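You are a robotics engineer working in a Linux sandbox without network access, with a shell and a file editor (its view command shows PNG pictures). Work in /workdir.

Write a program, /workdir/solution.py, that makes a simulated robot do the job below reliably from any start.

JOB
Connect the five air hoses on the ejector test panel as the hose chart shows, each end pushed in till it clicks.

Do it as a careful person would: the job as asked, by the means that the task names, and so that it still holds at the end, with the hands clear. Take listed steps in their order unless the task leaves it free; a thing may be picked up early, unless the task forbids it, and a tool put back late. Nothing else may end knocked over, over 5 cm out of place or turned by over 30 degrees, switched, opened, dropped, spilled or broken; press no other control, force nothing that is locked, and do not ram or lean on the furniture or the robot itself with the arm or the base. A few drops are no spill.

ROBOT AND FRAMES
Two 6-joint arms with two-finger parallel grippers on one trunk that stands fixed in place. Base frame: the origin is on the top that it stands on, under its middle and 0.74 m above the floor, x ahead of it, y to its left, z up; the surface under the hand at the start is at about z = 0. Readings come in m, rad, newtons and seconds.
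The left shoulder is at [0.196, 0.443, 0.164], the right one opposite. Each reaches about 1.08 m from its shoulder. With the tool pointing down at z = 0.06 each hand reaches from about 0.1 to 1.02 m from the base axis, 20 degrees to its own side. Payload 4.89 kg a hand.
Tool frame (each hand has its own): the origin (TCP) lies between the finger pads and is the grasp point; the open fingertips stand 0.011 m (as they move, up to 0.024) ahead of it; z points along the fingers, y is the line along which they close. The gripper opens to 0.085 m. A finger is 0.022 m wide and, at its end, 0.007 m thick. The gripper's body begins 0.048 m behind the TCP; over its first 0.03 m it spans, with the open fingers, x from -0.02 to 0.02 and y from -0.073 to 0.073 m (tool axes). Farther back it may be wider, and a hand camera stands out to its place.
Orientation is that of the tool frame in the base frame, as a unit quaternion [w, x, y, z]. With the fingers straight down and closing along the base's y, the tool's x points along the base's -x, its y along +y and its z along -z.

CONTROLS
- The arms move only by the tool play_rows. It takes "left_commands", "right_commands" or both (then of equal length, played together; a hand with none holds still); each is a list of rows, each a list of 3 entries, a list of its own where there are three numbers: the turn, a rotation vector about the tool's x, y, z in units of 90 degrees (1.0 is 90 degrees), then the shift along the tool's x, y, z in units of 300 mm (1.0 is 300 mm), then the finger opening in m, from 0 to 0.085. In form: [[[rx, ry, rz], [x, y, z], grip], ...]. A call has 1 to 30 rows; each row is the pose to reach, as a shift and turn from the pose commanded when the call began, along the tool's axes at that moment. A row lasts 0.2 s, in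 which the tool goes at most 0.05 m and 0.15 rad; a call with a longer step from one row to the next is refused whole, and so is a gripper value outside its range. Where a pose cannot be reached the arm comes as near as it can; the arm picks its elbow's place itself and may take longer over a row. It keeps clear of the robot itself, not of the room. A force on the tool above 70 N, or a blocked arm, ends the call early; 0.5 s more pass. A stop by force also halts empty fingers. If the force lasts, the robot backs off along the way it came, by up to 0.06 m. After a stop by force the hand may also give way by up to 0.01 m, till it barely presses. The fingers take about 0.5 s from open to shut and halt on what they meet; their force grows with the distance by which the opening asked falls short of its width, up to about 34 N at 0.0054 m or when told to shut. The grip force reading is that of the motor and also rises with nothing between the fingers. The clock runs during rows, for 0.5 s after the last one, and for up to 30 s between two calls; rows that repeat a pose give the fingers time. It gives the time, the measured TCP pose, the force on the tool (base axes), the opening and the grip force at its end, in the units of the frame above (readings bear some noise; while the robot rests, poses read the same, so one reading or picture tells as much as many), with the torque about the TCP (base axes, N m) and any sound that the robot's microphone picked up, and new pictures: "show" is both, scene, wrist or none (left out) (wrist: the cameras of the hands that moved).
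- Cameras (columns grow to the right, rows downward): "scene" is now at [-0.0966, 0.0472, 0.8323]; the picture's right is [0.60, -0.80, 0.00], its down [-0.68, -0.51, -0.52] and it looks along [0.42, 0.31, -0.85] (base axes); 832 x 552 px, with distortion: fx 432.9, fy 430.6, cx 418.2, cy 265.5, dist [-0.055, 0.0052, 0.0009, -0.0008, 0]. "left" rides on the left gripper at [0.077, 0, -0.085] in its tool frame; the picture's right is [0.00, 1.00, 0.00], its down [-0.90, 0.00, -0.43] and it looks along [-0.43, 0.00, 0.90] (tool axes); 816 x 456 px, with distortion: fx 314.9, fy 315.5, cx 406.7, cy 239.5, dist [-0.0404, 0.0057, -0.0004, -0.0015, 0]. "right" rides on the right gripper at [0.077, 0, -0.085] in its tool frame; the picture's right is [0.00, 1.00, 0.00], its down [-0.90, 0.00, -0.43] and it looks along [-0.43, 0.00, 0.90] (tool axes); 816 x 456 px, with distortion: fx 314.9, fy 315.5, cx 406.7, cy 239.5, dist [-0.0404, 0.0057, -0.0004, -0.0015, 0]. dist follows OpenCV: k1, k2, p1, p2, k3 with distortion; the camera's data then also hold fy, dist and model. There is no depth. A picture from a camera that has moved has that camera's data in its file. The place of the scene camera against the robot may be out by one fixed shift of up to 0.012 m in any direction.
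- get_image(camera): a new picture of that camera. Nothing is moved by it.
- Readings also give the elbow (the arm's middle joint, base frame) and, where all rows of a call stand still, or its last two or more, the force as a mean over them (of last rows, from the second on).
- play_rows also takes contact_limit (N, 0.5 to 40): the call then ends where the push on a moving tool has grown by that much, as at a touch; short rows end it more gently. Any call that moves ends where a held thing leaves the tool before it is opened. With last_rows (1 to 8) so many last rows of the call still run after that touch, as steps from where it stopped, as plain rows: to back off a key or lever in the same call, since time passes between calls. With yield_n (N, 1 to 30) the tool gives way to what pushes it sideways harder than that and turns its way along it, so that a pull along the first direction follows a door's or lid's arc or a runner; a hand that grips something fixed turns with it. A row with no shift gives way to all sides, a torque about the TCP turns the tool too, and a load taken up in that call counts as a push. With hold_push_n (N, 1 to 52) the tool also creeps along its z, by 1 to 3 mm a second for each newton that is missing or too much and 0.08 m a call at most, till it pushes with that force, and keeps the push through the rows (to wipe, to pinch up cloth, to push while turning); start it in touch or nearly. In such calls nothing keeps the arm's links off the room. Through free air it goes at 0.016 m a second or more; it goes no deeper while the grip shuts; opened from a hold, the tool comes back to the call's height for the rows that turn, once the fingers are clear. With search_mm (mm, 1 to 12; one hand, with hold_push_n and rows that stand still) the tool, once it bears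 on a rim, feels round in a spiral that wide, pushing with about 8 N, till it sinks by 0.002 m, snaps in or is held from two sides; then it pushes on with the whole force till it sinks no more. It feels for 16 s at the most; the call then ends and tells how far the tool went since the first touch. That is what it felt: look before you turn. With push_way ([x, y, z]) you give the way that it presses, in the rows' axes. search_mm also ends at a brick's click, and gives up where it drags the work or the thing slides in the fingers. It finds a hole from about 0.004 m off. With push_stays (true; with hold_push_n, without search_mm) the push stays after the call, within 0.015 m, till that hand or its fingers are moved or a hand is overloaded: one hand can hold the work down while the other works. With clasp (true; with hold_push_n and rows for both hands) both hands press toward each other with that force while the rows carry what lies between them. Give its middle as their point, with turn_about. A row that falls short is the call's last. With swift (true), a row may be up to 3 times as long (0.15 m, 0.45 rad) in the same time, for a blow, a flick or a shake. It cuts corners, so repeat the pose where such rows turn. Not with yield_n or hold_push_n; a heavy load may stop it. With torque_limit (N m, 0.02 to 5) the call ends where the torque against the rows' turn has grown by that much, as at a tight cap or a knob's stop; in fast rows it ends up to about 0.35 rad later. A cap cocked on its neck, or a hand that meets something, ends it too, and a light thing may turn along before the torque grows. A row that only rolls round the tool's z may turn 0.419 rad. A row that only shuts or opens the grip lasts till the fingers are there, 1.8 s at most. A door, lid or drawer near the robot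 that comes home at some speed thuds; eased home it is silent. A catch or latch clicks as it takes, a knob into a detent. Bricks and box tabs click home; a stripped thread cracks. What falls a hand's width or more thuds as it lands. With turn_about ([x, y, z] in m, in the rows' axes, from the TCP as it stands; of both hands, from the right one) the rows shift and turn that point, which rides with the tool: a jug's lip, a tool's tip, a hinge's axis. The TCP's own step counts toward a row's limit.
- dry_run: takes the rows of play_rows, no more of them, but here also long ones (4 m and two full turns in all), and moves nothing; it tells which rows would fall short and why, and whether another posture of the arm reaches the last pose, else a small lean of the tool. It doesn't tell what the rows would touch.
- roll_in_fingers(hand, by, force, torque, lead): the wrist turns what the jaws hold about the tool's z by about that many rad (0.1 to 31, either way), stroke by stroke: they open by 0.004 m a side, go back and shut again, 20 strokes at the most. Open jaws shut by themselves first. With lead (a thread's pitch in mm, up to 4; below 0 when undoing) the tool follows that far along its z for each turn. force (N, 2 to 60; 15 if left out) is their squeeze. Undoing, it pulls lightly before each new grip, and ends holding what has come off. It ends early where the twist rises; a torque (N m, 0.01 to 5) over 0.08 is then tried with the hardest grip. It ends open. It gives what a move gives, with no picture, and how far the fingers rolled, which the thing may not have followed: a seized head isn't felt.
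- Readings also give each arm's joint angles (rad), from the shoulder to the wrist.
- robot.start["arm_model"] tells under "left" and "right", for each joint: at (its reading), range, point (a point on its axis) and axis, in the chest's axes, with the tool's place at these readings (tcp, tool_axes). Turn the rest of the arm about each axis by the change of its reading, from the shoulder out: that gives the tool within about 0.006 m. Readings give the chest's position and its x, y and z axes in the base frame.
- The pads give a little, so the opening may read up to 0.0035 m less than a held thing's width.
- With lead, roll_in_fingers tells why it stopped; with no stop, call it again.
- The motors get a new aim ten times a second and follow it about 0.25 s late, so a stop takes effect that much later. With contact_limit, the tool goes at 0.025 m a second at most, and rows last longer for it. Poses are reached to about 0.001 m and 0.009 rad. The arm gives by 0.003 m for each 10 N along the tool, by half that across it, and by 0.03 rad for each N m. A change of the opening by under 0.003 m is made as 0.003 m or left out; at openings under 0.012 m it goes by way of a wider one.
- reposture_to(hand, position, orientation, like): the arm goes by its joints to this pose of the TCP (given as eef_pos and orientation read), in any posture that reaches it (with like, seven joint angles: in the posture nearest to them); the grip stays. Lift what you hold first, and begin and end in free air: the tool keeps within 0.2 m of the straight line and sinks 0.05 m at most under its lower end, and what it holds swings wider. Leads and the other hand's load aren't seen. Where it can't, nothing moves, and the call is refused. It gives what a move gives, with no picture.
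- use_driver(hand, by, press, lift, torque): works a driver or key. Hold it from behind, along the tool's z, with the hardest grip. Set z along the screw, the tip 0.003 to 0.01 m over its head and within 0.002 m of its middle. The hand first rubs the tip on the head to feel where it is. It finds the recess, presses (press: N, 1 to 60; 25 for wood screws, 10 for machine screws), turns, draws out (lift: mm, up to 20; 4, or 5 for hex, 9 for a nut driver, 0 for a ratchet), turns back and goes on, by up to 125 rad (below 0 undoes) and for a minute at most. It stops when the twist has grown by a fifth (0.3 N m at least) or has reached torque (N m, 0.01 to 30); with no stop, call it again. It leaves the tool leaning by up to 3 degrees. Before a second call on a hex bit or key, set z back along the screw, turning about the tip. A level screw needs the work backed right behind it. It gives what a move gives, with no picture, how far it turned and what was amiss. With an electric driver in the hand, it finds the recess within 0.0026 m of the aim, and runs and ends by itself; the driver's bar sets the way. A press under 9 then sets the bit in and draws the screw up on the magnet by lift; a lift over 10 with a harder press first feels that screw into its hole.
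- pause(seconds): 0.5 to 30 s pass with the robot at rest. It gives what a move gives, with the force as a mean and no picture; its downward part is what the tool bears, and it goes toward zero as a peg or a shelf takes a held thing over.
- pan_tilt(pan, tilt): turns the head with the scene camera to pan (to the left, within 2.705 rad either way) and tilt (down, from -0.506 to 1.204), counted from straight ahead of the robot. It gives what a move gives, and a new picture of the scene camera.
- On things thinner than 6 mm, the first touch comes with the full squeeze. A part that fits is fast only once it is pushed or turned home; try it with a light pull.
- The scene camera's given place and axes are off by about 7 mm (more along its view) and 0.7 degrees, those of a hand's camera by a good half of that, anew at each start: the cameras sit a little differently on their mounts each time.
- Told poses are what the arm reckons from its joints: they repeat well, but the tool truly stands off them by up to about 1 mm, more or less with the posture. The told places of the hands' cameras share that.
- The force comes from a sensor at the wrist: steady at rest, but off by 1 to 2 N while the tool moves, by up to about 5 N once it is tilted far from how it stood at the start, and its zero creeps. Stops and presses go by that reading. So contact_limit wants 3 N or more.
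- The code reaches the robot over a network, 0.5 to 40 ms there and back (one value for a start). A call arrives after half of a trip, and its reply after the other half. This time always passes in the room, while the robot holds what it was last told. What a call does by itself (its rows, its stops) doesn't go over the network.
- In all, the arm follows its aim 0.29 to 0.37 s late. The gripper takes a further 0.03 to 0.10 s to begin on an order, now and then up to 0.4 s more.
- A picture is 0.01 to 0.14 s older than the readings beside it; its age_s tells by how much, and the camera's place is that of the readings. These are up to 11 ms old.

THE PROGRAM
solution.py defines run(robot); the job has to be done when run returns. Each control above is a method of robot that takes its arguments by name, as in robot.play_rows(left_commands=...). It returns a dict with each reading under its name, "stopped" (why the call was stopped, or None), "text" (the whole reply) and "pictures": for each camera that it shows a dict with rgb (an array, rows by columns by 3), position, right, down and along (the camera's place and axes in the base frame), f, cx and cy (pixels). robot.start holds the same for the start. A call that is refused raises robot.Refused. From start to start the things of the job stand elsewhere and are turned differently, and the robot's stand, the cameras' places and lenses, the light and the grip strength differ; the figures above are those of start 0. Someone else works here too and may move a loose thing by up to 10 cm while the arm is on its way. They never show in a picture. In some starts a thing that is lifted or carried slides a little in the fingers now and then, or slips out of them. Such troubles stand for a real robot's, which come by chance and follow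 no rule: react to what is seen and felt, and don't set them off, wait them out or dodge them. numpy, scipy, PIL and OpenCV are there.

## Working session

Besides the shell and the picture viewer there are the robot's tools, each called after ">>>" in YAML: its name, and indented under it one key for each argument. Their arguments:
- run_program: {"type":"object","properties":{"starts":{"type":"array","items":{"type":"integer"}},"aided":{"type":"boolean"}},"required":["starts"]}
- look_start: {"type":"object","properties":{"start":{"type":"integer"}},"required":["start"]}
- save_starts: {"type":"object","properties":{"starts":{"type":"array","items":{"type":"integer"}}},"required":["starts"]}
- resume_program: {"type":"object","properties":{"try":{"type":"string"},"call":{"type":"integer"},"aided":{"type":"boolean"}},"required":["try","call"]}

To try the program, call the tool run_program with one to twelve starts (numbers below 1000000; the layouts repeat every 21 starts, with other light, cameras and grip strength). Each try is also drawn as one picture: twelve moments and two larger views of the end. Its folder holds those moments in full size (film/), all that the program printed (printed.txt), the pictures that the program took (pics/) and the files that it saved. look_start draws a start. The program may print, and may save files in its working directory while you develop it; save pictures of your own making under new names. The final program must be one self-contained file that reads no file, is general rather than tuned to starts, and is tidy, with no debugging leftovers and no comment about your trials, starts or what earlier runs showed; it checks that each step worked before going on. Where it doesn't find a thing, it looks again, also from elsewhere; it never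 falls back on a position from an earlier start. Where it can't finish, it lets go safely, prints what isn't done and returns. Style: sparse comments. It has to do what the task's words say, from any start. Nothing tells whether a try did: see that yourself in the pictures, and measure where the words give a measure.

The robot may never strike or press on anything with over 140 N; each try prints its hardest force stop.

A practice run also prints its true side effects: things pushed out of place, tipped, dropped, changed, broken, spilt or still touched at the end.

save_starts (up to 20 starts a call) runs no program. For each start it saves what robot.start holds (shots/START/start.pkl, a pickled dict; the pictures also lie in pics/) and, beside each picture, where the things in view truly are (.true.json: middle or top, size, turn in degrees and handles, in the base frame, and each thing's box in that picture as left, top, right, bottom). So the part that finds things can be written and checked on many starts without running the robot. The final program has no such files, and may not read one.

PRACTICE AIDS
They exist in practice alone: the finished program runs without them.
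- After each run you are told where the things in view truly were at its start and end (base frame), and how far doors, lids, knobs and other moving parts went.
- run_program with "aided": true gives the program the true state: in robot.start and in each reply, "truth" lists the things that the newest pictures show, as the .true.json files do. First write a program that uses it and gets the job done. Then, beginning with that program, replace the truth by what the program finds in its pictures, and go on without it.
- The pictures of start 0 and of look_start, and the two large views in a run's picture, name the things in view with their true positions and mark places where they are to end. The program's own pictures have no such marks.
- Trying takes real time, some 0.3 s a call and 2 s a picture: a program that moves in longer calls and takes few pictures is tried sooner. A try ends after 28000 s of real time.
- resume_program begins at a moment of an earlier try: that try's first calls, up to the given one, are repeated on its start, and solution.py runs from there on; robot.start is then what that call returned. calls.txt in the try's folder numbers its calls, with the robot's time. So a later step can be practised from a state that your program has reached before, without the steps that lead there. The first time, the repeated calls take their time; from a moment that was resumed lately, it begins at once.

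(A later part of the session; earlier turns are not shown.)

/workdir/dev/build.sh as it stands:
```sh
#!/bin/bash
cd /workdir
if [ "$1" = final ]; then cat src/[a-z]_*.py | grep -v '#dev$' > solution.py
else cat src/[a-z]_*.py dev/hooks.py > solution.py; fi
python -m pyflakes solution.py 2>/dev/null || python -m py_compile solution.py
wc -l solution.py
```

```bash
cd /workdir && sed -n '/^class Job/,$p' solution.py | sed -n '331,700p'; cat dev/resume.py; ls /tmp/*.py | head -30
```

```text
        spot, choice = self.room.place(TURNING_PLACE), None
        way = self.carry_high(spot)
        for tries_left in (3, 2, 1, 0):
            if way is None:
                break
            flop = self.sight_flop(colour, way)
            costs = first_costs(self.room, colour, landings, self.hold, flop)
            best = min(costs, key=costs.get, default=None)
            if best is None or (choice and costs[best] > bearable):
                break
            if choice in costs and costs[choice] < (costs[best] + 0.6 if tries_left else bearable):
                return choice[0], way, way + np.pi + flop
            if choice:
                self.carry_high(spot)
            choice = best
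            self.carry_high(spot, AZIMUTHS[choice[1]])
            way = self.carry_high(self.room.port(choice[0]) * [1, 1, 0] + (CARRY - 0.04) * UP, AZIMUTHS[choice[1]])
        raise Setback(f"held by this end, the {colour} hose would fall out of reach")

    def follow_hose(self, hose, port):
        """Looks at the hose in a port from more and more sides; gives its other end and the views."""
        root = plugged_end(self.room, port, hose.colour)
        ring = root.centre * [1, 1, 0] + circle(0.17, 12) + 0.03 * UP
        views, expected = [], self.room.hoses[hose]
        for points, distance in ((np.vstack([expected[::6], expected[-1] + circle(0.04, 6) - 0.03 * UP]), 0.3),
                                 (ring, 0.4), (ring[:7], 0.33), (ring[6:], 0.33)):
            views = views[-3:] + self.survey(points, distance)
            if len(views) < 3:
                continue
            points, end, share = trace(views, root, self.room)
            if share > 0.9 and (judge(views, end) > 0.3).sum() >= 2:
                self.room.hoses[hose] = points
                fitted, shares = fit_end(views, fit_end(views, end)[0])
                return fitted if sorted(shares)[-2] > 0.65 else end, views
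        raise Setback(f"the hose in {port} could not be followed to its other end")

    def second_end(self, hose, first):
        """Plugs in the free end of a hose that sits in first."""
        arm, room, port = self.arm, self.room, fellow(hose, first)
        end, views = self.follow_hose(hose, first)
        own, lying = room.hoses[hose], lying_hoses(views, room)
        carries = {lean: Carry(room, hose, first, lean) for lean in LEANS}

        def planned(end):
            hoses = [clutter(lying, end), own[norm(own - end.centre) > 0.05], *carries[LEANS[0]].hoses]
            plan = plan_second(room, end, carries, hoses, self.shunned[hose])
            if plan is None or plan[0] > 5.3 + 1.5 * self.setbacks[hose]:
                self.snags[hose] += 1
                raise Setback(f"the free end of the hose in {first} cannot be brought to {port}")
            return plan[1:]

        def slack():
            return norm(arm.load - self.unloaded) < 4 and self.holding() and "pop" not in arm.heard

        end, views = self.refine(end, planned(end)[0])
        grip, path = planned(end)
        self.shunned[hose].append(grip.roll)
        self.take(end, grip, views)
        if not arm.follow(path, 5, slack):
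            self.check_grip()
            raise Setback(f"the {hose.colour} hose caught on something")
        way = azimuth(path[-1][1][:, 0])
        self.seat(hose, port, way, 0.05, seated_arch(room, hose))
        arm.room = room.with_hose(room.hoses[hose])
        self.follow_hose(hose, port)

    def seat(self, hose, port, way, height, line):
        """Lowers the held end from height over a port, pushes it in and lets go; the hose then lies along line."""
        arm, colour, views = self.arm, hose.colour, []
        for above in (height, 0.018):
            arm.move(*upright(self.hold, self.room.port(port) + above * UP, way), step=0.012, hold=2)
            self.check_grip()
            views.append(arm.look())
            self.hold = sight_hold(views[-1], self.hold, colour)
        mouth = sight_port(views, self.room.port(port))
        p, R = upright(self.hold, mouth, way)
        arm.heard.discard("snap")
        trail = list(arm.trail)
        for ahead, aside in PECKS:
            entered = self.push(p + ahead * heading(way) + aside * R[:, 1], R)
            if entered and (self.clicked() or self.rock(colour, mouth)):
                break
            arm.move(np.r_[arm.pose[0][:2], max(arm.pose[0][2], p[2]) + (0.012 if entered else 0.003)], loaded=True)
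            arm.trail = list(trail)
            if entered:
                raise Setback(f"the {colour} end did not click in {port}")
        else:
            raise Setback(f"the {colour} end did not find the bore of {port}")
        self.room.plugged[port], self.room.hoses[hose], self.dropped = colour, line, False
        self.latched.add(port)
        print(f"the {colour} end clicked in {port}")
        self.let_go(hose, port)

    def clicked(self):
        return "snap" in self.arm.heard

    def press(self, step):
        """One step down, giving way sideways; gives the force after it."""
        arm = self.arm
        arm.move(arm.aim[0] + 0.00017 * (arm.load - self.unloaded) * [1, 1, 0] - step * UP, hold=2, loaded=True)
        self.check_grip()
        return (arm.load - self.unloaded)[2]

    def press_down_to(self, height):
        force = 0
        while force < FIRM and self.arm.pose[0][2] > height and not self.clicked():
            force = self.press(0.001)

    def push(self, p, R):
        """Presses the held end down through the pose p; False if it misses the bore."""
        arm = self.arm
        arm.move(p + 0.0025 * UP, R, step=0.006, hold=2)
        arm.settle(p + 0.0025 * UP, R)
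        self.unloaded, force, touch, inside = arm.load, 0, None, False
        while force < FIRM and arm.pose[0][2] > p[2] - HOME_DEPTH - 0.002 and not self.clicked():
            force = self.press(0.001 if inside else 0.0013)
            moved = arm.pose[0] - p
            if inside or self.clicked():
                continue
            if norm(moved[:2]) > 0.0035 or (force < 5 and moved[2] < (touch[0] - 0.003 if touch else -0.006)):
                return False
            if touch is None and force > 2.5:
                touch = (moved[2], force)
            elif touch and force > max(8.5, touch[1] + 4):
                inside = touch[0] - moved[2] > 0.00012 * (force - touch[1])
                if not inside:
                    return False
        return inside or self.clicked()

    def rock(self, colour, mouth):
        """Stands an end that has turned in the fingers upright in the bore, and presses again; True at the click."""
        arm, end, leant = self.arm, self.held(colour), 0.0
        tip = np.r_[mouth[:2], end.centre[2] - TIP]
        line = arm.pose[1].T @ (tip - end.centre - MIDDLE * end.axis)
        for angle in self.hold.lean - np.arctan2(line[0], line[2]) + np.array([0, -0.08, 0.08, -0.16, 0.16]):
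            p, R = arm.pose
            turn = rotation((angle - leant) * R[:, 1])
            p, R = mouth + turn @ (p - mouth), turn @ arm.aim[1]
            if self.clicked() or self.room.clearance(inverse(p + 0.004 * UP, R), 0.014) < -0.004:
                continue
            arm.move(p - 0.002 * UP, R, turn=0.04, hold=2, loaded=True)
            leant = angle
            self.press_down_to(p[2] - 0.005)
        return self.clicked()

    def let_go(self, hose, port):
        arm, line = self.arm, self.room.hoses[hose]
        p, R = arm.pose
        shifts = retreat(azimuth(R[:, 0]), azimuth(line[len(line) // 2] - self.room.port(port)))
        arm.play([(p, R)], hold=1, loaded=True)
        arm.play([], grip=LOOSE - 0.002, hold=2)
        arm.play(chain([(p + shift, R) for shift in (0 * UP, *shifts)], 0.008, 0.1), hold=1)
        self.standoff = None
        self.rise(HIGH)

    def recover(self):
        """Goes back the way that an end was carried, which unwinds its hose from the hand, and lets go."""
        arm, back = self.arm, self.arm.trail[::-1]
        arm.aim = arm.pose
        if arm.grip == 0:
            if arm.width < 0.003:
                arm.play([], grip=LOOSE, hold=3)
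            if back and not arm.follow(back, 6, lambda: norm(arm.load) < 6):
                self.standoff = None
            arm.play([], grip=LOOSE + 0.006, hold=3)
        if self.standoff:
            arm.follow([self.standoff], 15)
        self.standoff = None
        self.rise(HIGH)
        arm.play([], grip=LOOSE)

    def inspect(self):
        """Looks for plugged ends that have come out or stand proud; after a pop there has to be one."""
        room, popped, latched = self.room, "pop" in self.arm.heard, set(self.latched)
        self.arm.heard.clear()
        plugs = {port: plugged_end(room, port, colour) for port, colour in room.plugged.items()}
        lifts = {port: [0.0, 0.0] for port in plugs}
        for distance in (0.26, 0.32, 0.22) if plugs else ():
            views = self.survey(np.array([end.centre + s * UP for end in plugs.values() for s in (-0.009, 0.02)]),
                                distance, 4)
            for port, end in plugs.items():
                lifts[port] = sorted(lifts[port] + [sight_lift(view, end) for view in views])[-2:]
                bores = sum(find_bore(view, room.port(port), 0.001) is not None
                            for view, score in zip(views, judge(views, end)) if score < 0.15)
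                if bores >= 2:
                    self.forget(port)
                elif min(lifts[port]) > 0.0023 and self.presses[port] < 2:
                    self.latched.discard(port)
            if self.latched != latched or (len(views) >= 2 and not popped):
                return
        if popped:
            self.latched.discard(max(lifts, key=lifts.get, default=None))

    def undone(self):
        return [hose for hose in self.hoses if not set(hose.ports) <= self.latched]

    def work(self):
        for _ in range(MOST_STEPS):
            todo = [hose for hose in self.undone() if self.setbacks[hose] < SETBACKS_PER_HOSE]
            if not todo:
                break
            hoses = next_hoses(self.room, [hose for hose in todo if hose in self.room.hoses] or todo)
            hose = hoses[0]
            ports = sorted((port for port in hose.ports if port in self.room.plugged), key=self.latched.__contains__)
            try:
                if not ports:
                    self.first_end(hoses)
                elif ports[0] not in self.latched:
                    self.press_home(hose, ports[0])
                elif self.snags[hose] > 1:
                    self.replug(hose, ports[0])
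                else:
                    self.second_end(hose, ports[0])
                if "pop" in self.arm.heard or not self.undone():
                    self.inspect()
            except (Setback, self.robot.Refused) as setback:
                print(setback)
                self.setbacks[hose] += 1
                self.snags[hose] += 1
                self.recover()
                if "pop" in self.arm.heard or self.setbacks[hose] > 2:
                    self.inspect()

    def finish(self):
        with contextlib.suppress(self.robot.Refused):
            self.recover()
            self.arm.travel(*forward(LEFT_REST), HIGH)
        for hose in self.undone():
            print(f"not done: the {hose.colour} hose from {hose.ports[0]} to {hose.ports[1]}")
        if self.hoses and not self.undone():
            print("all five hoses are connected")


def run(robot):
    job = Job(robot)
    try:
        job.park_right_arm()
        job.locate_panel()
        job.study_chart()
        job.arm.play([], grip=LOOSE)
        job.work()
    except (Setback, robot.Refused) as setback:
        print(f"not done: {setback}")
    finally:
        job.finish()
# usage: resume.py RUN VIEW snippet.py   -> solution.py with the job's state restored
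import sys,glob,pickle,base64,subprocess
run,n,snip=sys.argv[1:4]
d=pickle.load(open(glob.glob(f'/workdir/runs/{run}*/v_{int(n):03d}.pkl')[0],'rb'))
st={k:d.get(k) for k in ('mount','origin','yaw','plugged','hoses','hold','limit','latched')}
subprocess.run(['/workdir/dev/build.sh'])
open('/workdir/solution.py','a').write(f'''
import base64
STATE = pickle.loads(base64.b64decode("{base64.b64encode(pickle.dumps(st)).decode()}"))
def run(robot):
    job = Job(robot); arm = job.arm
    arm.room = room = Room(STATE['origin'], STATE['yaw']); arm.mount = STATE['mount']
    job.hoses = [Hose('yellow', ('1B', 'LEFT BACK')), Hose('yellow', ('2B', 'RIGHT BACK')), Hose('blue', ('1A', 'LEFT OUT')), Hose('blue', ('2A', 'RIGHT OUT')), Hose('black', ('P', 'AIR'))]
    room.plugged = STATE['plugged']; job.latched = STATE['latched'] or set(room.plugged)
    room.hoses = {{next(h for h in job.hoses if k == tuple(h) or k in h.ports): v for k, v in STATE['hoses'].items()}}
    if STATE['limit'] is not None: room.swing_limit = STATE['limit']
    if STATE['hold']: job.hold = Hold(*STATE['hold'])
    arm.grip = 0 if arm.width < 0.015 else LOOSE
'''+''.join('    '+l for l in open(snip)))
/tmp/a.py
/tmp/e.py
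/tmp/e1.py
/tmp/e2.py
/tmp/e3.py
/tmp/e4.py
/tmp/e5.py
/tmp/jam.py
/tmp/piv.py
/tmp/s.py
/tmp/side.py
/tmp/snip.py
/tmp/steer.py
```

```bash
cd /workdir && sed -n '/^def sight_lift/,/^def [a-z_]*(/p' solution.py; sed -n '/^def viewpoints/,/^def [a-z_]*(/p' solution.py; sed -n '/^def plugged_end/,/^def [a-z_]*(/p' solution.py; cat runs/067_start840015/printed.txt; ls runs/067_start840015 runs/067_start840015/pics | tail -30; tail -30 runs/067_start840015/calls.txt | cut -c1-200
```

```text
def sight_lift(view, end):
    """How far the sleeve of a plugged end stands above its place; 0 where the view does not show it."""
    toward, lifts = unit(view.eye - end.centre), np.arange(-0.004, 0.0101, 0.00025)
    rim = end.centre - FRONT * UP + (SLEEVE_R - 0.0003) * heading(azimuth(toward) + np.linspace(-0.6, 0.6, 7))
    profile = sample(view.stain(end.colour), view.project(rim + lifts[:, None, None] * UP), 0.0).mean(1)
    lift = lifts[ndimage.gaussian_filter1d(profile, 2, order=1, mode="nearest").argmax()]
    shown = view.shows(end.colour, rim + (lift + np.array([-0.003, 0.004, 0.008, 0.012]))[:, None, None] * UP)
    return lift if toward[2] < 0.85 and shown[0].mean() < 0.2 and shown[1:].mean() > 0.9 else 0.0


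def flop_scores(view, end):
def viewpoints(room, points, distance, count, near, floor, steepness=0.6, axis=None):
    """Tool poses near the joint angles given that see points from different sides."""
    target, outward = points.mean(0), directions(260)
    outward = outward[outward[:, 2] > steepness]
    eyes = target + distance * outward
    lines = points[:, None] + unit(eyes[:, None] - points)[:, :, None] * np.linspace(0.008, 0.16, 16)[:, None]
    open_ = (np.minimum(room.to_panel(lines, plugs=False), room.to_walls(lines) + 0.025) > 0.002).all(-1)
    which, spin = np.divmod(np.arange(12 * len(eyes)), 12)
    p, R = camera_pose(eyes[which], target, heading(spin * np.pi / 6), above=0.22)
    seen = (points - eyes[which, None]) @ R @ rotation([0, -CAMERA_LEAN, 0])
    column, row = np.abs(seen[..., 1]) / seen[..., 2], -seen[..., 0] / seen[..., 2]
    framed = (seen[..., 2] > 0.05) & (column < 1.1) & (np.abs(row + 0.03) < 0.62) & (row < np.maximum(
        0.02, 0.7 * (column - 0.3)))
    q = inverse(p, R)
    cost = 5 * (1 - (framed & open_[which]).mean(1)) + 0.3 * np.abs(q - near) @ JOINT_WEIGHTS
    if axis is not None:
        cost += 2 * (outward[which] @ axis) ** 4 + 20 * np.maximum(
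            0.008 - room.to_hoses(lines[:, :, 3:]).min((1, 2)), 0)[which]
    ok = np.flatnonzero(np.isfinite(cost) & (p[:, 2] > floor))
    ok = ok[room.clearance(q[ok], LOOSE) > 0.005]
    for opening in (0.0, LOOSE, LOOSE + 0.025):
        ok = ok[room.brushing(q[ok], opening, shoulder=False) == 0]
    cost[ok] += 300 * room.shouldering(np.linspace(near[0], q[ok, 0], 8)).max(0)
    poses = []
    while len(ok) and len(poses) < count:
        k = ok[cost[ok].argmin()]
        poses.append((p[k], R[k]))
        apart = outward[which] @ outward[which[k]]
        cost += 0.25 * np.abs(q - q[k]) @ JOINT_WEIGHTS
        if axis is not None:
            around = across(outward[which], axis)
            cost += 10 * np.maximum(np.abs(around @ around[k]) - 0.8, 0)
        ok = ok[apart[ok] < np.cos(0.55)]
    return poses


# ---------------------------------------------------------------- measuring what is held

FLOPS = np.radians(np.arange(-140, 141, 2))


def sight_port(views, guess):
def plugged_end(room, port, colour):
    return End(colour, room.port(port) + (TIP - HOME_DEPTH) * UP, -UP)


def seated_arch(room, hose):
the yellow end clicked in LEFT BACK
the yellow end clicked in 1B
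the blue end clicked in LEFT OUT
the free end of the hose in LEFT OUT cannot be brought to 1A
the blue end clicked in 1A
the blue end clicked in LEFT OUT
the black end clicked in P
the black end clicked in AIR
no yellow hose was found within reach
the yellow end clicked in RIGHT BACK
the free end of the hose in RIGHT BACK cannot be brought to 2B
the yellow end clicked in RIGHT BACK
the yellow end clicked in 2B
the blue end clicked in RIGHT OUT
the free end of the hose in RIGHT OUT cannot be brought to 2A
the blue end clicked in RIGHT OUT
the blue end clicked in 2A
all five hoses are connected
735_left.json
735_left.png
737_left.json
737_left.png
739_left.json
739_left.png
741_left.json
741_left.png
743_left.json
743_left.png
745_left.json
745_left.png
757_left.json
757_left.png
760_left.json
760_left.png
817_left.json
817_left.png
819_left.json
819_left.png
821_left.json
821_left.png
823_left.json
823_left.png
825_left.json
825_left.png
827_left.json
827_left.png
829_left.json
829_left.png
742 1404.1 s play_rows
743 1405.1 s play_rows
744 1406.6 s play_rows
745 1407.7 s play_rows
746 1413.1 s play_rows
747 1414.2 s play_rows
748 1415.3 s play_rows
749 1420.3 s play_rows
750 1421.7 s play_rows
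751 1422.8 s play_rows
752 1424.0 s play_rows
753 1424.8 s play_rows
754 1426.2 s play_rows
755 1427.2 s play_rows
756 1429.7 s play_rows
757 1429.7 s get_image
758 1432.6 s play_rows
759 1432.6 s get_image
760 1437.0 s play_rows
761 1437.0 s get_image
762 1443.7 s play_rows
763 1443.7 s get_image
764 1450.0 s play_rows
765 1450.0 s get_image
766 1455.6 s play_rows
767 1455.6 s get_image
768 1461.1 s play_rows
769 1461.1 s get_image
770 1462.1 s play_rows
771 1464.7 s play_rows
```

```bash
cd /workdir && sed -n '/^class View/,/^def find_panel/p' solution.py | head -150; cat dev/last.py; cat /tmp/snip.py
```

```text
class View:
    def __init__(self, picture, mount, pose, opening):
        self.rgb, self.pose, self.opening = picture["rgb"], pose, opening
        self.told = (np.array(picture["position"], float), Rotation.from_matrix(
            np.array([picture["right"], picture["down"], picture["along"]], float).T).as_matrix())
        self.f = picture["f"]
        self.K = np.array([[self.f, 0, picture["cx"]], [0, picture["fy"], picture["cy"]], [0, 0, 1.0]])
        self.dist = np.array(picture["dist"], float)
        self.gray = cv2.GaussianBlur(self.rgb.astype(np.float32).mean(2), (0, 0), 0.6)
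        self.masks = {}
        self.remount(mount)

    def remount(self, mount):
        p, R = self.told
        self.eye, self.R = p + R @ mount[:3], R @ rotation(mount[3:6])

    def depth(self, points):
        return (points - self.eye) @ self.R[:, 2]

    def project(self, points):
        c = (points - self.eye) @ self.R
        z = np.maximum(c[..., 2], 1e-3)
        x, y = np.clip(c[..., 0] / z, -2, 2), np.clip(c[..., 1] / z, -2, 2)
        k1, k2, p1, p2, k3 = self.dist
        r2 = x * x + y * y
        radial = 1 + r2 * (k1 + r2 * (k2 + r2 * k3))
        u = x * radial + 2 * p1 * x * y + p2 * (r2 + 2 * x * x)
        v = y * radial + 2 * p2 * x * y + p1 * (r2 + 2 * y * y)
        return np.stack([self.K[0, 0] * u + self.K[0, 2], self.K[1, 1] * v + self.K[1, 2]], -1)

    def rays(self, pixels):
        flat = cv2.undistortPointsIter(np.asarray(pixels, float).reshape(-1, 1, 2), self.K, self.dist,
                                       None, None, (cv2.TERM_CRITERIA_COUNT, 20, 0)).reshape(-1, 2)
        return unit(np.c_[flat, np.ones(len(flat))] @ self.R.T)

    def hand(self):
        """The pixels that the hand covers."""
        p, R = self.pose
        balls = hand_balls(self.opening)
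        shell = (balls[:, None, :3] + (1.15 * balls[:, None, 3:] + 0.001) * directions(40)) @ R.T + p
        covered = np.zeros(self.gray.shape, np.uint8)
        for side, first in ((-1, 12), (1, 19)):
            pad = list(np.flatnonzero(balls[:12, 1] * side > 0))
            for group in (pad, pad[2:] + [first, first + 1], [first + 1, first + 2, first + 3]):
                outline = cv2.convexHull(self.project(shell[group].reshape(-1, 3)).astype(np.int32))
                cv2.fillConvexPoly(covered, outline, 1)
        return covered > 0

    def balanced(self):
        rgb = cv2.GaussianBlur(self.rgb.astype(np.float32), (0, 0), 0.6)
        lit = rgb[::4, ::4][self.gray[::4, ::4] > 0.8 * np.median(self.gray)] + 1
        return cv2.split(rgb / np.median(lit / lit.mean(1, keepdims=True), 0))

    def stain(self, colour):
        """A picture that is bright where this colour is."""
        r, g, b = self.balanced
        return (r + g) / 2 - b if colour == "yellow" else b - r if colour == "blue" else -self.gray

    def mask(self, colour):
        if colour not in self.masks:
            if colour == "black":
                matt = cv2.morphologyEx(self.gray, cv2.MORPH_OPEN, np.ones((3, 3)))
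                around = cv2.morphologyEx(matt, cv2.MORPH_CLOSE, np.ones((55, 55)))
                found = (matt < 0.52 * np.minimum(around, 170)) & ~self.mask("blue") & ~self.mask("yellow")
            else:
                found = self.stain(colour) > (2 * self.gray + 20) * (0.15 if colour == "yellow" else 0.23)
            gloss = np.ones((5, 5) if colour == "black" else (3, 3))
            found = cv2.morphologyEx((found & ~self.hand).astype(np.uint8), cv2.MORPH_CLOSE, gloss)
            self.masks[colour] = found > 0
        return self.masks[colour]

    def shows(self, colour, points):
        """1 where points have the colour, 0 where they have not, NaN where they are out of sight."""
        u, v = np.moveaxis(np.rint(self.project(points)).astype(int), -1, 0)
        rows, columns = self.gray.shape
        inside = (u >= 0) & (u < columns) & (v >= 0) & (v < rows) & (self.depth(points) > 0.02)
        u, v = u * inside, v * inside
        return np.where(inside & ~self.hand[v, u], self.mask(colour)[v, u], np.nan)


def sample(image, pixels, beyond=np.nan):
    return ndimage.map_coordinates(image, [pixels[..., 1], pixels[..., 0]], order=1, cval=beyond)


def circle(radius, n=16):
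    return radius * heading(np.arange(n) * 2 * np.pi / n)


def directions(n):
    z = (2 * np.arange(n) + 1) / n - 1
    return heading(np.arange(n) * 2.39996) * np.sqrt(1 - z * z)[:, None] + UP * z[:, None]


def port_contrast(view, centres):
    """How much each place looks like a dark bore in a bright ring."""
    ring = sample(view.gray, view.project(centres[..., None, :] + circle(0.0055, 8)), 0.0)
    bore = sample(view.gray, view.project(centres[..., None, :] + circle(0.0012, 3)), 255.0)
    low = np.sort(ring, -1)[..., 1]
    return np.clip((low - bore.mean(-1)) / (low + 20), 0, 0.4) / 0.4


def find_panel(view):
import sys,glob,cv2,numpy as np
ims=[]
for d in sorted(glob.glob(f'/workdir/runs/{sys.argv[1]}_*')):
    f=sorted(glob.glob(d+'/pics/*left.png'))[-int(sys.argv[2]) if len(sys.argv)>2 else -1]
    im=cv2.imread(f)[0:400,130:690]
    cv2.putText(im,d.split('start')[-1],(5,22),0,0.8,(0,0,255),2); ims.append(cv2.resize(im,(490,350),interpolation=cv2.INTER_AREA))
while len(ims)%4: ims.append(0*ims[0])
cv2.imwrite('/workdir/dev/m1.png',np.vstack([np.hstack(ims[i:i+4]) for i in range(0,len(ims),4)]))
job.work()
job.finish()
```

```bash
cd /workdir && tail -75 runs/067_start840015/calls.txt | head -3; tail -3 runs/067_start840015/calls.txt; python - <<'E'
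import cv2,numpy as np,glob
fs=sorted(glob.glob('runs/067_start840015/pics/*left.png'))[-8:]
ims=[]
for f in fs:
    im=cv2.imread(f); cv2.putText(im,f.split('/')[-1],(5,22),0,0.8,(0,0,255),2); ims.append(im)
cv2.imwrite('dev/m1.png',np.vstack([np.hstack(ims[i:i+2]) for i in range(0,8,2)]))
E
ls runs/067_start840015
```

```text
697 1337.9 s play_rows
698 1339.5 s play_rows
699 1339.5 s get_image
769 1461.1 s get_image
770 1462.1 s play_rows
771 1464.7 s play_rows
calls.txt
film
film.png
pics
printed.txt
solution.py
```

View /workdir/dev/m1.png

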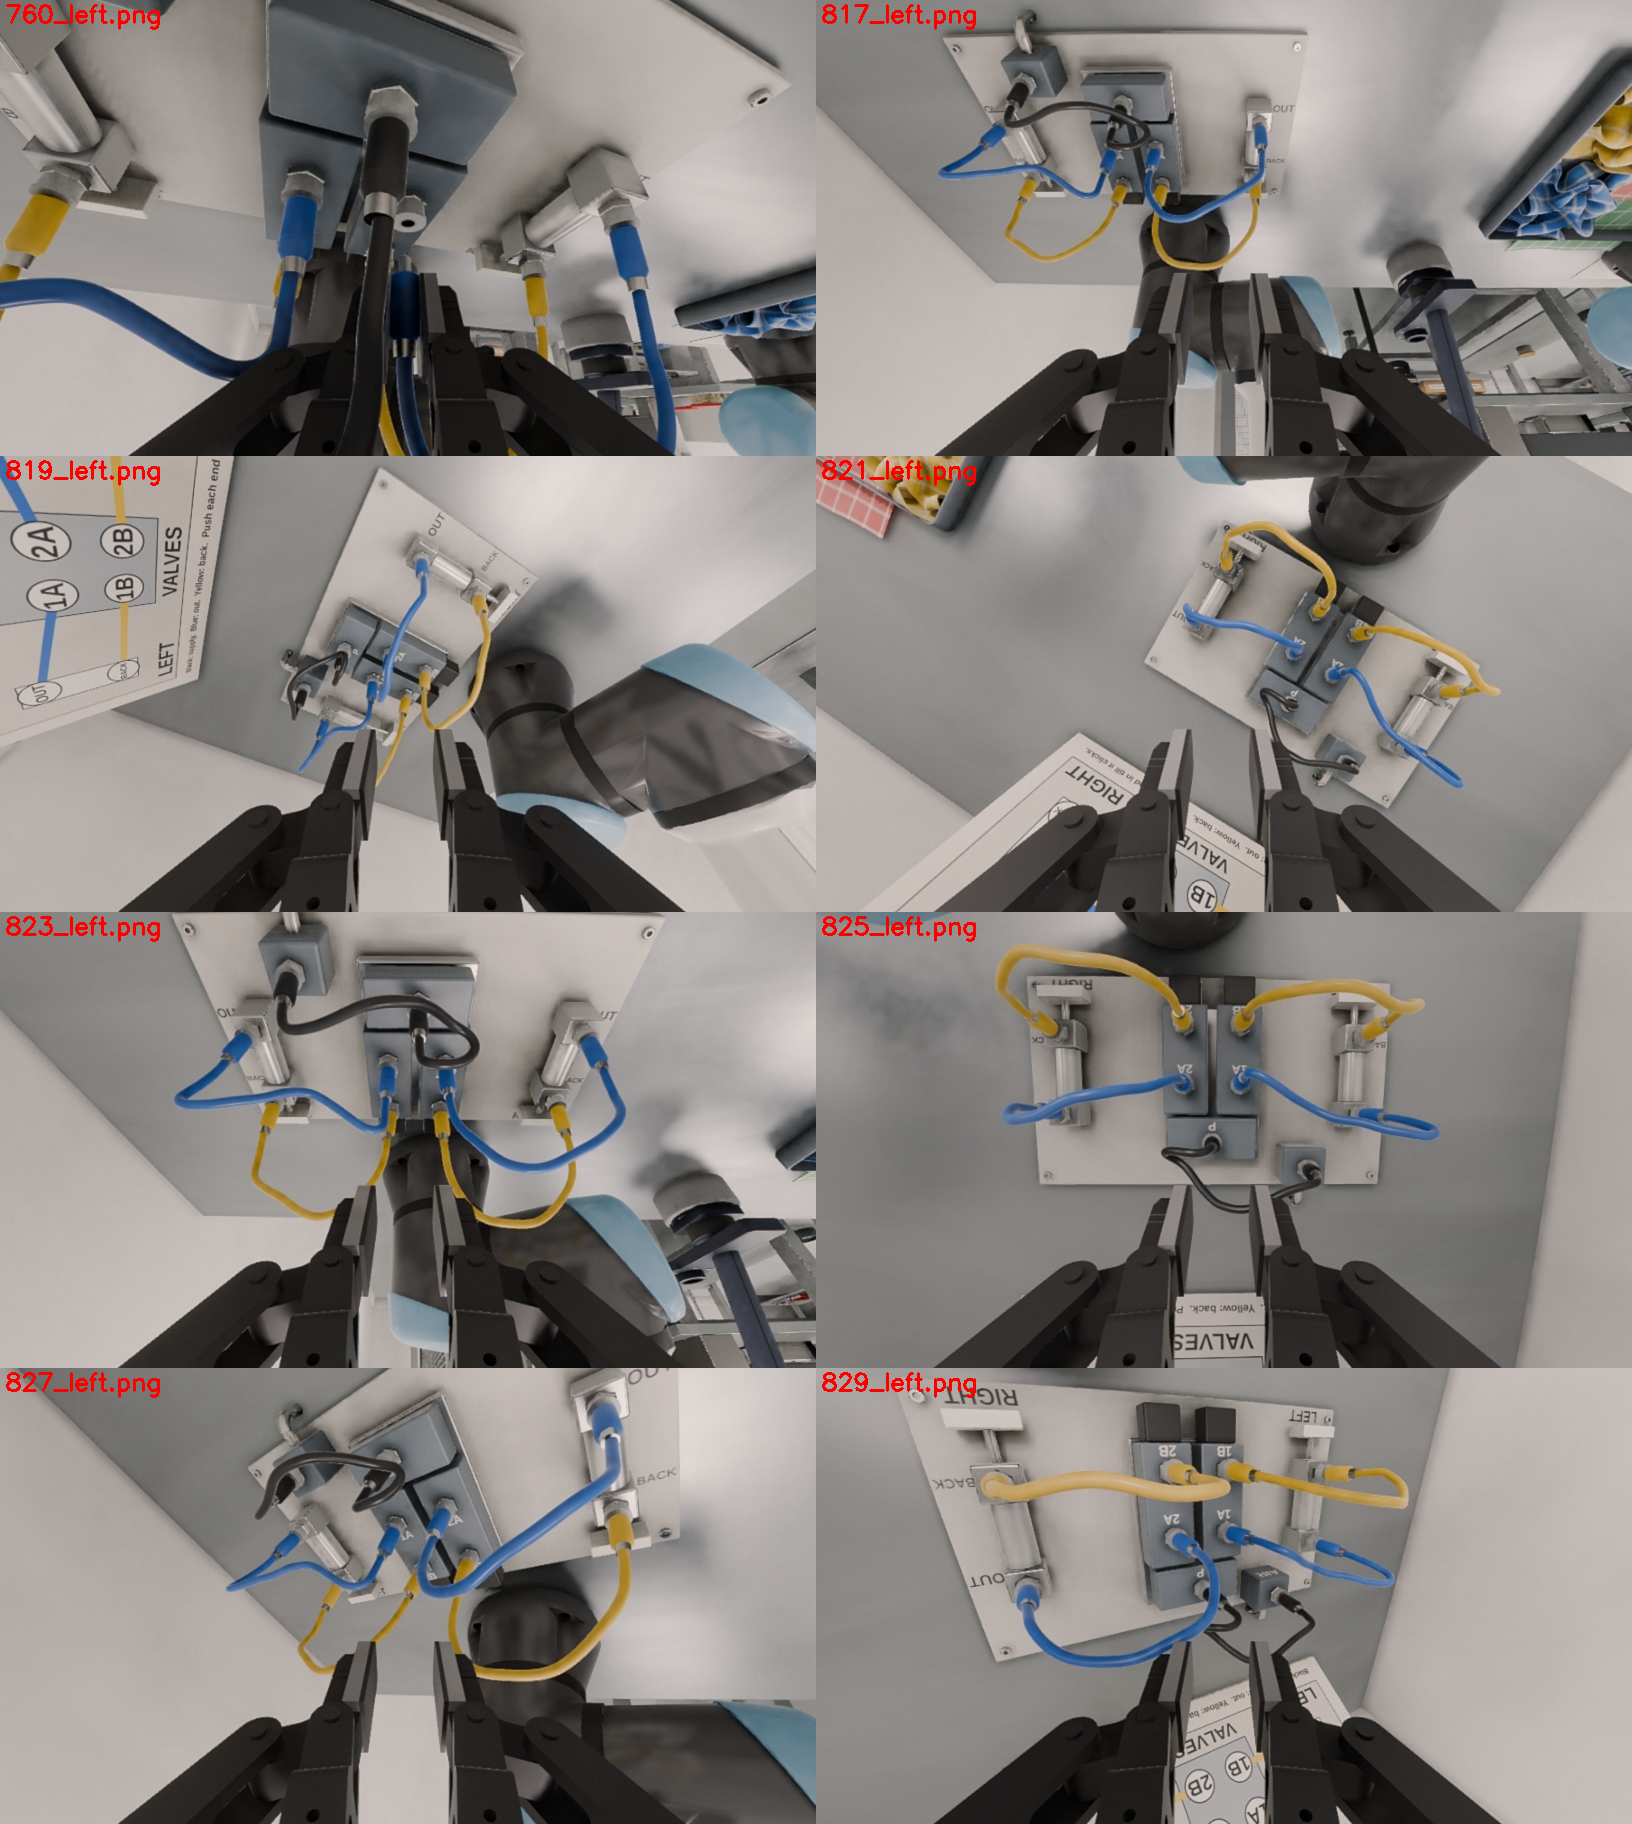

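```bash
cd /workdir && ls runs/060_start2115 | head -20; grep -n "clicked\|2A" runs/060_start2115/log.txt | tail -12 | cut -c1-220; tail -60 runs/060_start2115/log.txt | cut -c1-240; sed -n '/^def exits/,/^def [a-z_]*(/p' solution.py; sed -n '/^def retreat/,/^def [a-z_]*(/p' solution.py
```

```text
calls.txt
film
film.png
force.txt
log.txt
pics
printed.txt
solution.py
v_001.pkl
v_002.pkl
v_003.pkl
v_004.pkl
v_005.pkl
v_006.pkl
v_007.pkl
v_008.pkl
v_009.pkl
v_010.pkl
v_011.pkl
v_012.pkl
2:[12 23s p6] CHART ((blue, (1A, LEFT OUT)), (blue, (2A, RIGHT OUT)), (yellow, (1B, LEFT BACK)), (yellow, (2B, RIGHT BACK)), (black, (P, AIR)))
278:[446 854s p108] STEP (blue, (2A, RIGHT OUT)) () 0
310:[499 951s p121] STEP (blue, (2A, RIGHT OUT)) (RIGHT OUT) 0
316:[509 970s p126] SETBACK the free end of the hose in RIGHT OUT cannot be brought to 2A
317:[511 976s p126] STEP (blue, (2A, RIGHT OUT)) (RIGHT OUT) 2
351:[559 1065s p136] STEP (blue, (2A, RIGHT OUT)) (RIGHT OUT) 0
372:[586 1114s p145]   seat 2A way 20.0000 mouth-port [ 0.0301 -0.5942  0.0716]
429:[641 1212s p152]   inspect 2A False True [ 0.8388 -0.08    1.5983] [0.76 0.92 0.84 0.72]
[586 1114s p145]    sight 0.7876 0.2924 0.0691
[586 1114s p145]   seat 2A way 20.0000 mouth-port [ 0.0301 -0.5942  0.0716]
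[586 1114s p145]     peck 0.0000 0.0000
[590 1120s p145]      push [-0.3132  0.8188  1.6588] [ 0.   -0.06  0.1 ] set()
[591 1121s p145]      push [-0.0132 -0.3812  0.6588] [ 1.2207 -2.4626  3.2899] set()
[592 1122s p145]      push [-0.0132 -0.3812 -0.4412] [-0.1881 -1.0747  3.5897] set()
[593 1124s p145]      push [ 0.1868 -0.2812 -1.5412] [-0.7785 -0.4902  5.96  ] set()
[594 1125s p145]      push [ 0.1868 -0.1812 -2.1412] [-1.4985 -0.8702  9.12  ] set()
[595 1126s p145]      push [ 0.0868 -0.2812 -2.2412] [-0.0316  0.3657 10.3404] set()
[596 1127s p145]      push [-0.0132 -0.4812 -2.9412] [-0.6723  0.1363 11.5605] set()
[597 1129s p145]      push [-0.0132 -0.4812 -3.2412] [-0.9727  0.0099 13.5507] set()
[598 1130s p145]      push [-0.1132 -0.1812 -4.0412] [ 0.1388 -2.8979 16.5402] set()
[599 1131s p145]      push [-0.0132 -0.2812 -4.2412] [-1.6516 -1.0843 17.6004] set()
[600 1132s p145]      push [ 0.2868 -0.6812 -4.3412] [-1.2638  0.164  20.8609] set()
[601 1134s p145]      push [ 0.2868 -0.6812 -4.7412] [-0.7838  0.414  23.2909] set()
[601 1134s p145]      pivot -0.0886 err [ -0.9  -2.3 -24.1] yaw 109/-69.0 tilt 0.2/1
[603 1136s p145]      rock 0.0015 [-0.0533  0.0172  0.0798] [-0.7345  0.0716 11.0209] set()
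[604 1137s p145]      rock 0.0015 [ 0.0467  0.0172 -0.0202] [-1.1634 -0.1496 14.5407] set()
[605 1139s p145]      rock 0.0015 [ 0.1467  0.1172 -0.0202] [-1.8227 -0.5201 18.0807] set()
[606 1140s p145]      rock 0.0015 [ 0.0467  0.3172 -0.0202] [-0.4397 -3.5489 21.6401] set()
[607 1141s p145]      rock 0.0015 [-0.2533  0.2172 -2.4202] [ 0.2726  0.2205 17.2815] set()
[608 1142s p145]       !! None (heard: snap) [0.2808 0.4322 0.0885] F [ 0.94  0.44 19.36] M [ 0.38 -0.25 -0.14]
[608 1142s p145]      rock 0.0015 [-0.5533  0.1172 -3.3202] [ 0.3119  0.821  18.7516] {'snap'}
[611 1147s p145]    exit 0.6821 [0.0346 0.02   0.    ] [0.0465 0.0465 0.1095]
[612 1153s p145]       !! stopped in row 14 (left hand): the force on t () [0.372  0.4926 0.1664] F [-1.2 -1.2 -1.5] M [ 0.1   0.04 -0.07]
[612 1153s p145]    rise barred [0.372  0.4926 0.1664] [-1.2 -1.2 -1.5]
[613 1158s p145]    exit 0.9538 [-0.0173  0.01    0.    ] [-0.0274  0.      0.1095]
[614 1160s p145]       !! stopped in row 3 (left hand): the force on th () [0.3043 0.4483 0.1021] F [4.  0.5 1.3] M [ 0.03  0.09 -0.07]
[614 1160s p145]    rise barred [0.3043 0.4483 0.1021] [4.  0.5 1.3]
[615 1161s p145]    exit 1.0236 [0. 0. 0.] [-0.0274  0.      0.1095]
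[616 1163s p145]       !! stopped in row 5 (left hand): the force on th () [0.3048 0.4429 0.1216] F [ 3.6  0.8 -0.5] M [ 0.1  -0.02 -0.06]
[616 1163s p145]    rise barred [0.3048 0.4429 0.1216] [ 3.6  0.8 -0.5]
[617 1165s p145]    exit 1.0752 [-0.0173 -0.01    0.    ] [-0.     -0.      0.1095]
[618 1166s p145]       !! stopped in row 4 (left hand): the force on th () [0.2998 0.4374 0.1015] F [3.5 0.  1.7] M [ 0.17  0.02 -0.14]
[618 1166s p145]    rise barred [0.2998 0.4374 0.1015] [3.5 0.  1.7]
[619 1167s p145]    exit 0.6821 [0.0346 0.02   0.    ] [0.0465 0.0465 0.1095]
[620 1172s p145]       !! stopped in row 13 (left hand): the force on t () [0.367  0.4853 0.1528] F [-0.6 -2.2 -1.8] M [ 0.08  0.06 -0.05]
[620 1172s p145]    rise barred [0.367  0.4853 0.1528] [-0.6 -2.2 -1.8]
[621 1177s p145]    exit 0.9538 [-0.0173  0.01    0.    ] [-0.0274  0.      0.1095]
[622 1179s p145]       !! stopped in row 4 (left hand): the force on th () [0.3016 0.4494 0.1014] F [ 3.  -1.   0.4] M [ 0.06  0.02 -0.09]
[622 1179s p145]    rise barred [0.3016 0.4494 0.1014] [ 3.  -1.   0.4]
[623 1180s p145]    exit 1.0236 [0. 0. 0.] [-0.0274  0.      0.1095]
[624 1182s p145]       !! stopped in row 4 (left hand): the force on th () [0.3075 0.4438 0.1139] F [ 2.2  0.7 -0.1] M [ 0.11 -0.03 -0.04]
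[624 1182s p145]    rise barred [0.3075 0.4438 0.1139] [ 2.2  0.7 -0.1]
[625 1183s p145]    exit 1.0752 [-0.0173 -0.01    0.    ] [-0.     -0.      0.1095]
[626 1184s p145]       !! stopped in row 4 (left hand): the force on th () [0.3001 0.4374 0.102 ] F [3.5 1.6 1.8] M [ 0.05  0.05 -0.05]
[626 1184s p145]    rise barred [0.3001 0.4374 0.102 ] [3.5 1.6 1.8]
[633 1195s p148]   traced 0.9630 [0.2945 0.3196 0.0568] [ 0.0538  0.0423 -0.9977] err [-0.5  1.6 -6.2] yaw 38/-63.0 tilt 3.9/2
[633 1195s p148]   fitted (0.8750, 0.9792, 0.7692) err [-1.7  0.1  0.8] yaw 35/-63.0 tilt 1.1/2
[641 1212s p152]   inspect LEFT BACK False True [-0.9994 -0.1525  0.8186] [0.96 0.82 0.88 1.  ]
[641 1212s p152]   inspect 1B False True [0.7096 0.7372 0.4716] [0.53 0.76 0.83 0.98]
[641 1212s p152]   inspect 1A False True [-0.1624 -0.2133  0.585 ] [0.73 0.96 0.73 1.  ]
[641 1212s p152]   inspect LEFT OUT False True [-0.0116 -0.7341  0.4403] [0.88 0.98 0.88 0.54]
[641 1212s p152]   inspect P False True [-0.3528 -0.2637  1.4404] [0.66 0.65 0.84 0.56]
[641 1212s p152]   inspect AIR False True [-0.5354 -1.8598 -0.4191] [0.92 0.5  0.8  0.98]
[641 1212s p152]   inspect RIGHT BACK False True [-0.7106  0.138   0.373 ] [1.   0.98 0.92 0.73]
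[641 1212s p152]   inspect 2B False True [ 0.138  -0.1049  0.3554] [0.98 0.24 0.95 0.82]
[641 1212s p152]   inspect RIGHT OUT False True [0.0957 0.3471 0.058 ] [0.96 0.9  0.48 0.75]
[641 1212s p152]   inspect 2A False True [ 0.8388 -0.08    1.5983] [0.76 0.92 0.84 0.72]
[643 1216s p152] DONE 10 setbacks 1
def exits(room, p, R, opening, height):
    """Yields ways up to height, best first: a step aside, out from under any hose, and a straight rise."""
    least = np.clip(room.clearance(inverse(p, R), opening), -0.02, 0) - 0.001
    slants = np.vstack([0 * UP, circle(0.25, 8), circle(0.6, 8)])

    def lines(start, shifts, n):
        points = start + shifts[:, None] * np.linspace(0, 1, n)[:, None]
        q = inverse(points, np.broadcast_to(R, points.shape[:2] + (3, 3)))
        free = np.logical_and.accumulate(room.clearance(q, opening) >= least, 1).sum(1)
        return points, free, room.brushing(q, opening)

    def rated(step, pressed):
        points, free, brush = lines(p + step, (UP + slants) * (height - p[2]), 20)
        costs = 1 - free / 20 + 120 * brush.mean(1) + 0.15 * norm(slants)
        k = costs.argmin()
        return costs[k] + 4 * norm(step) + 30 * pressed, step, points[k, free[k] - 1] if free[k] else points[0, 5]

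    ways = [rated(0 * UP, 0)]
    if ways[0][0] < 0.1:
        yield [(ways.pop()[2], R)]
    steps = np.vstack([circle(0.02, 12), circle(0.04, 12)])
    ways += [rated(step, brush.max() - brush[0])
             for step, _, free, brush in zip(steps, *lines(p, steps, 7)) if free == 7]
    while ways:
        _, step, top = min(ways, key=lambda way: way[0])
        yield [(p + step, R), (top, R)]
        ways = [way for way in ways if norm(way[1] - step) > 0.015]


def seat_costs(room, port, hold, hoses, toward):
def retreat(way, toward):
    """Two shifts that take the hand off a plugged end, and out from under a hose that runs toward that azimuth."""
    beside = wrap(way - toward)
    swerve = np.sign(beside) * np.maximum(1.65 - np.abs(beside), 0)
    first = 0.014 * heading(way + np.clip(swerve, -0.25, 0.25))
    return first, first + 0.018 * heading(way + swerve) + 0.012 * np.maximum(1 - 3 * np.abs(swerve), 0)[..., None] * UP


def exits(room, p, R, opening, height):
```

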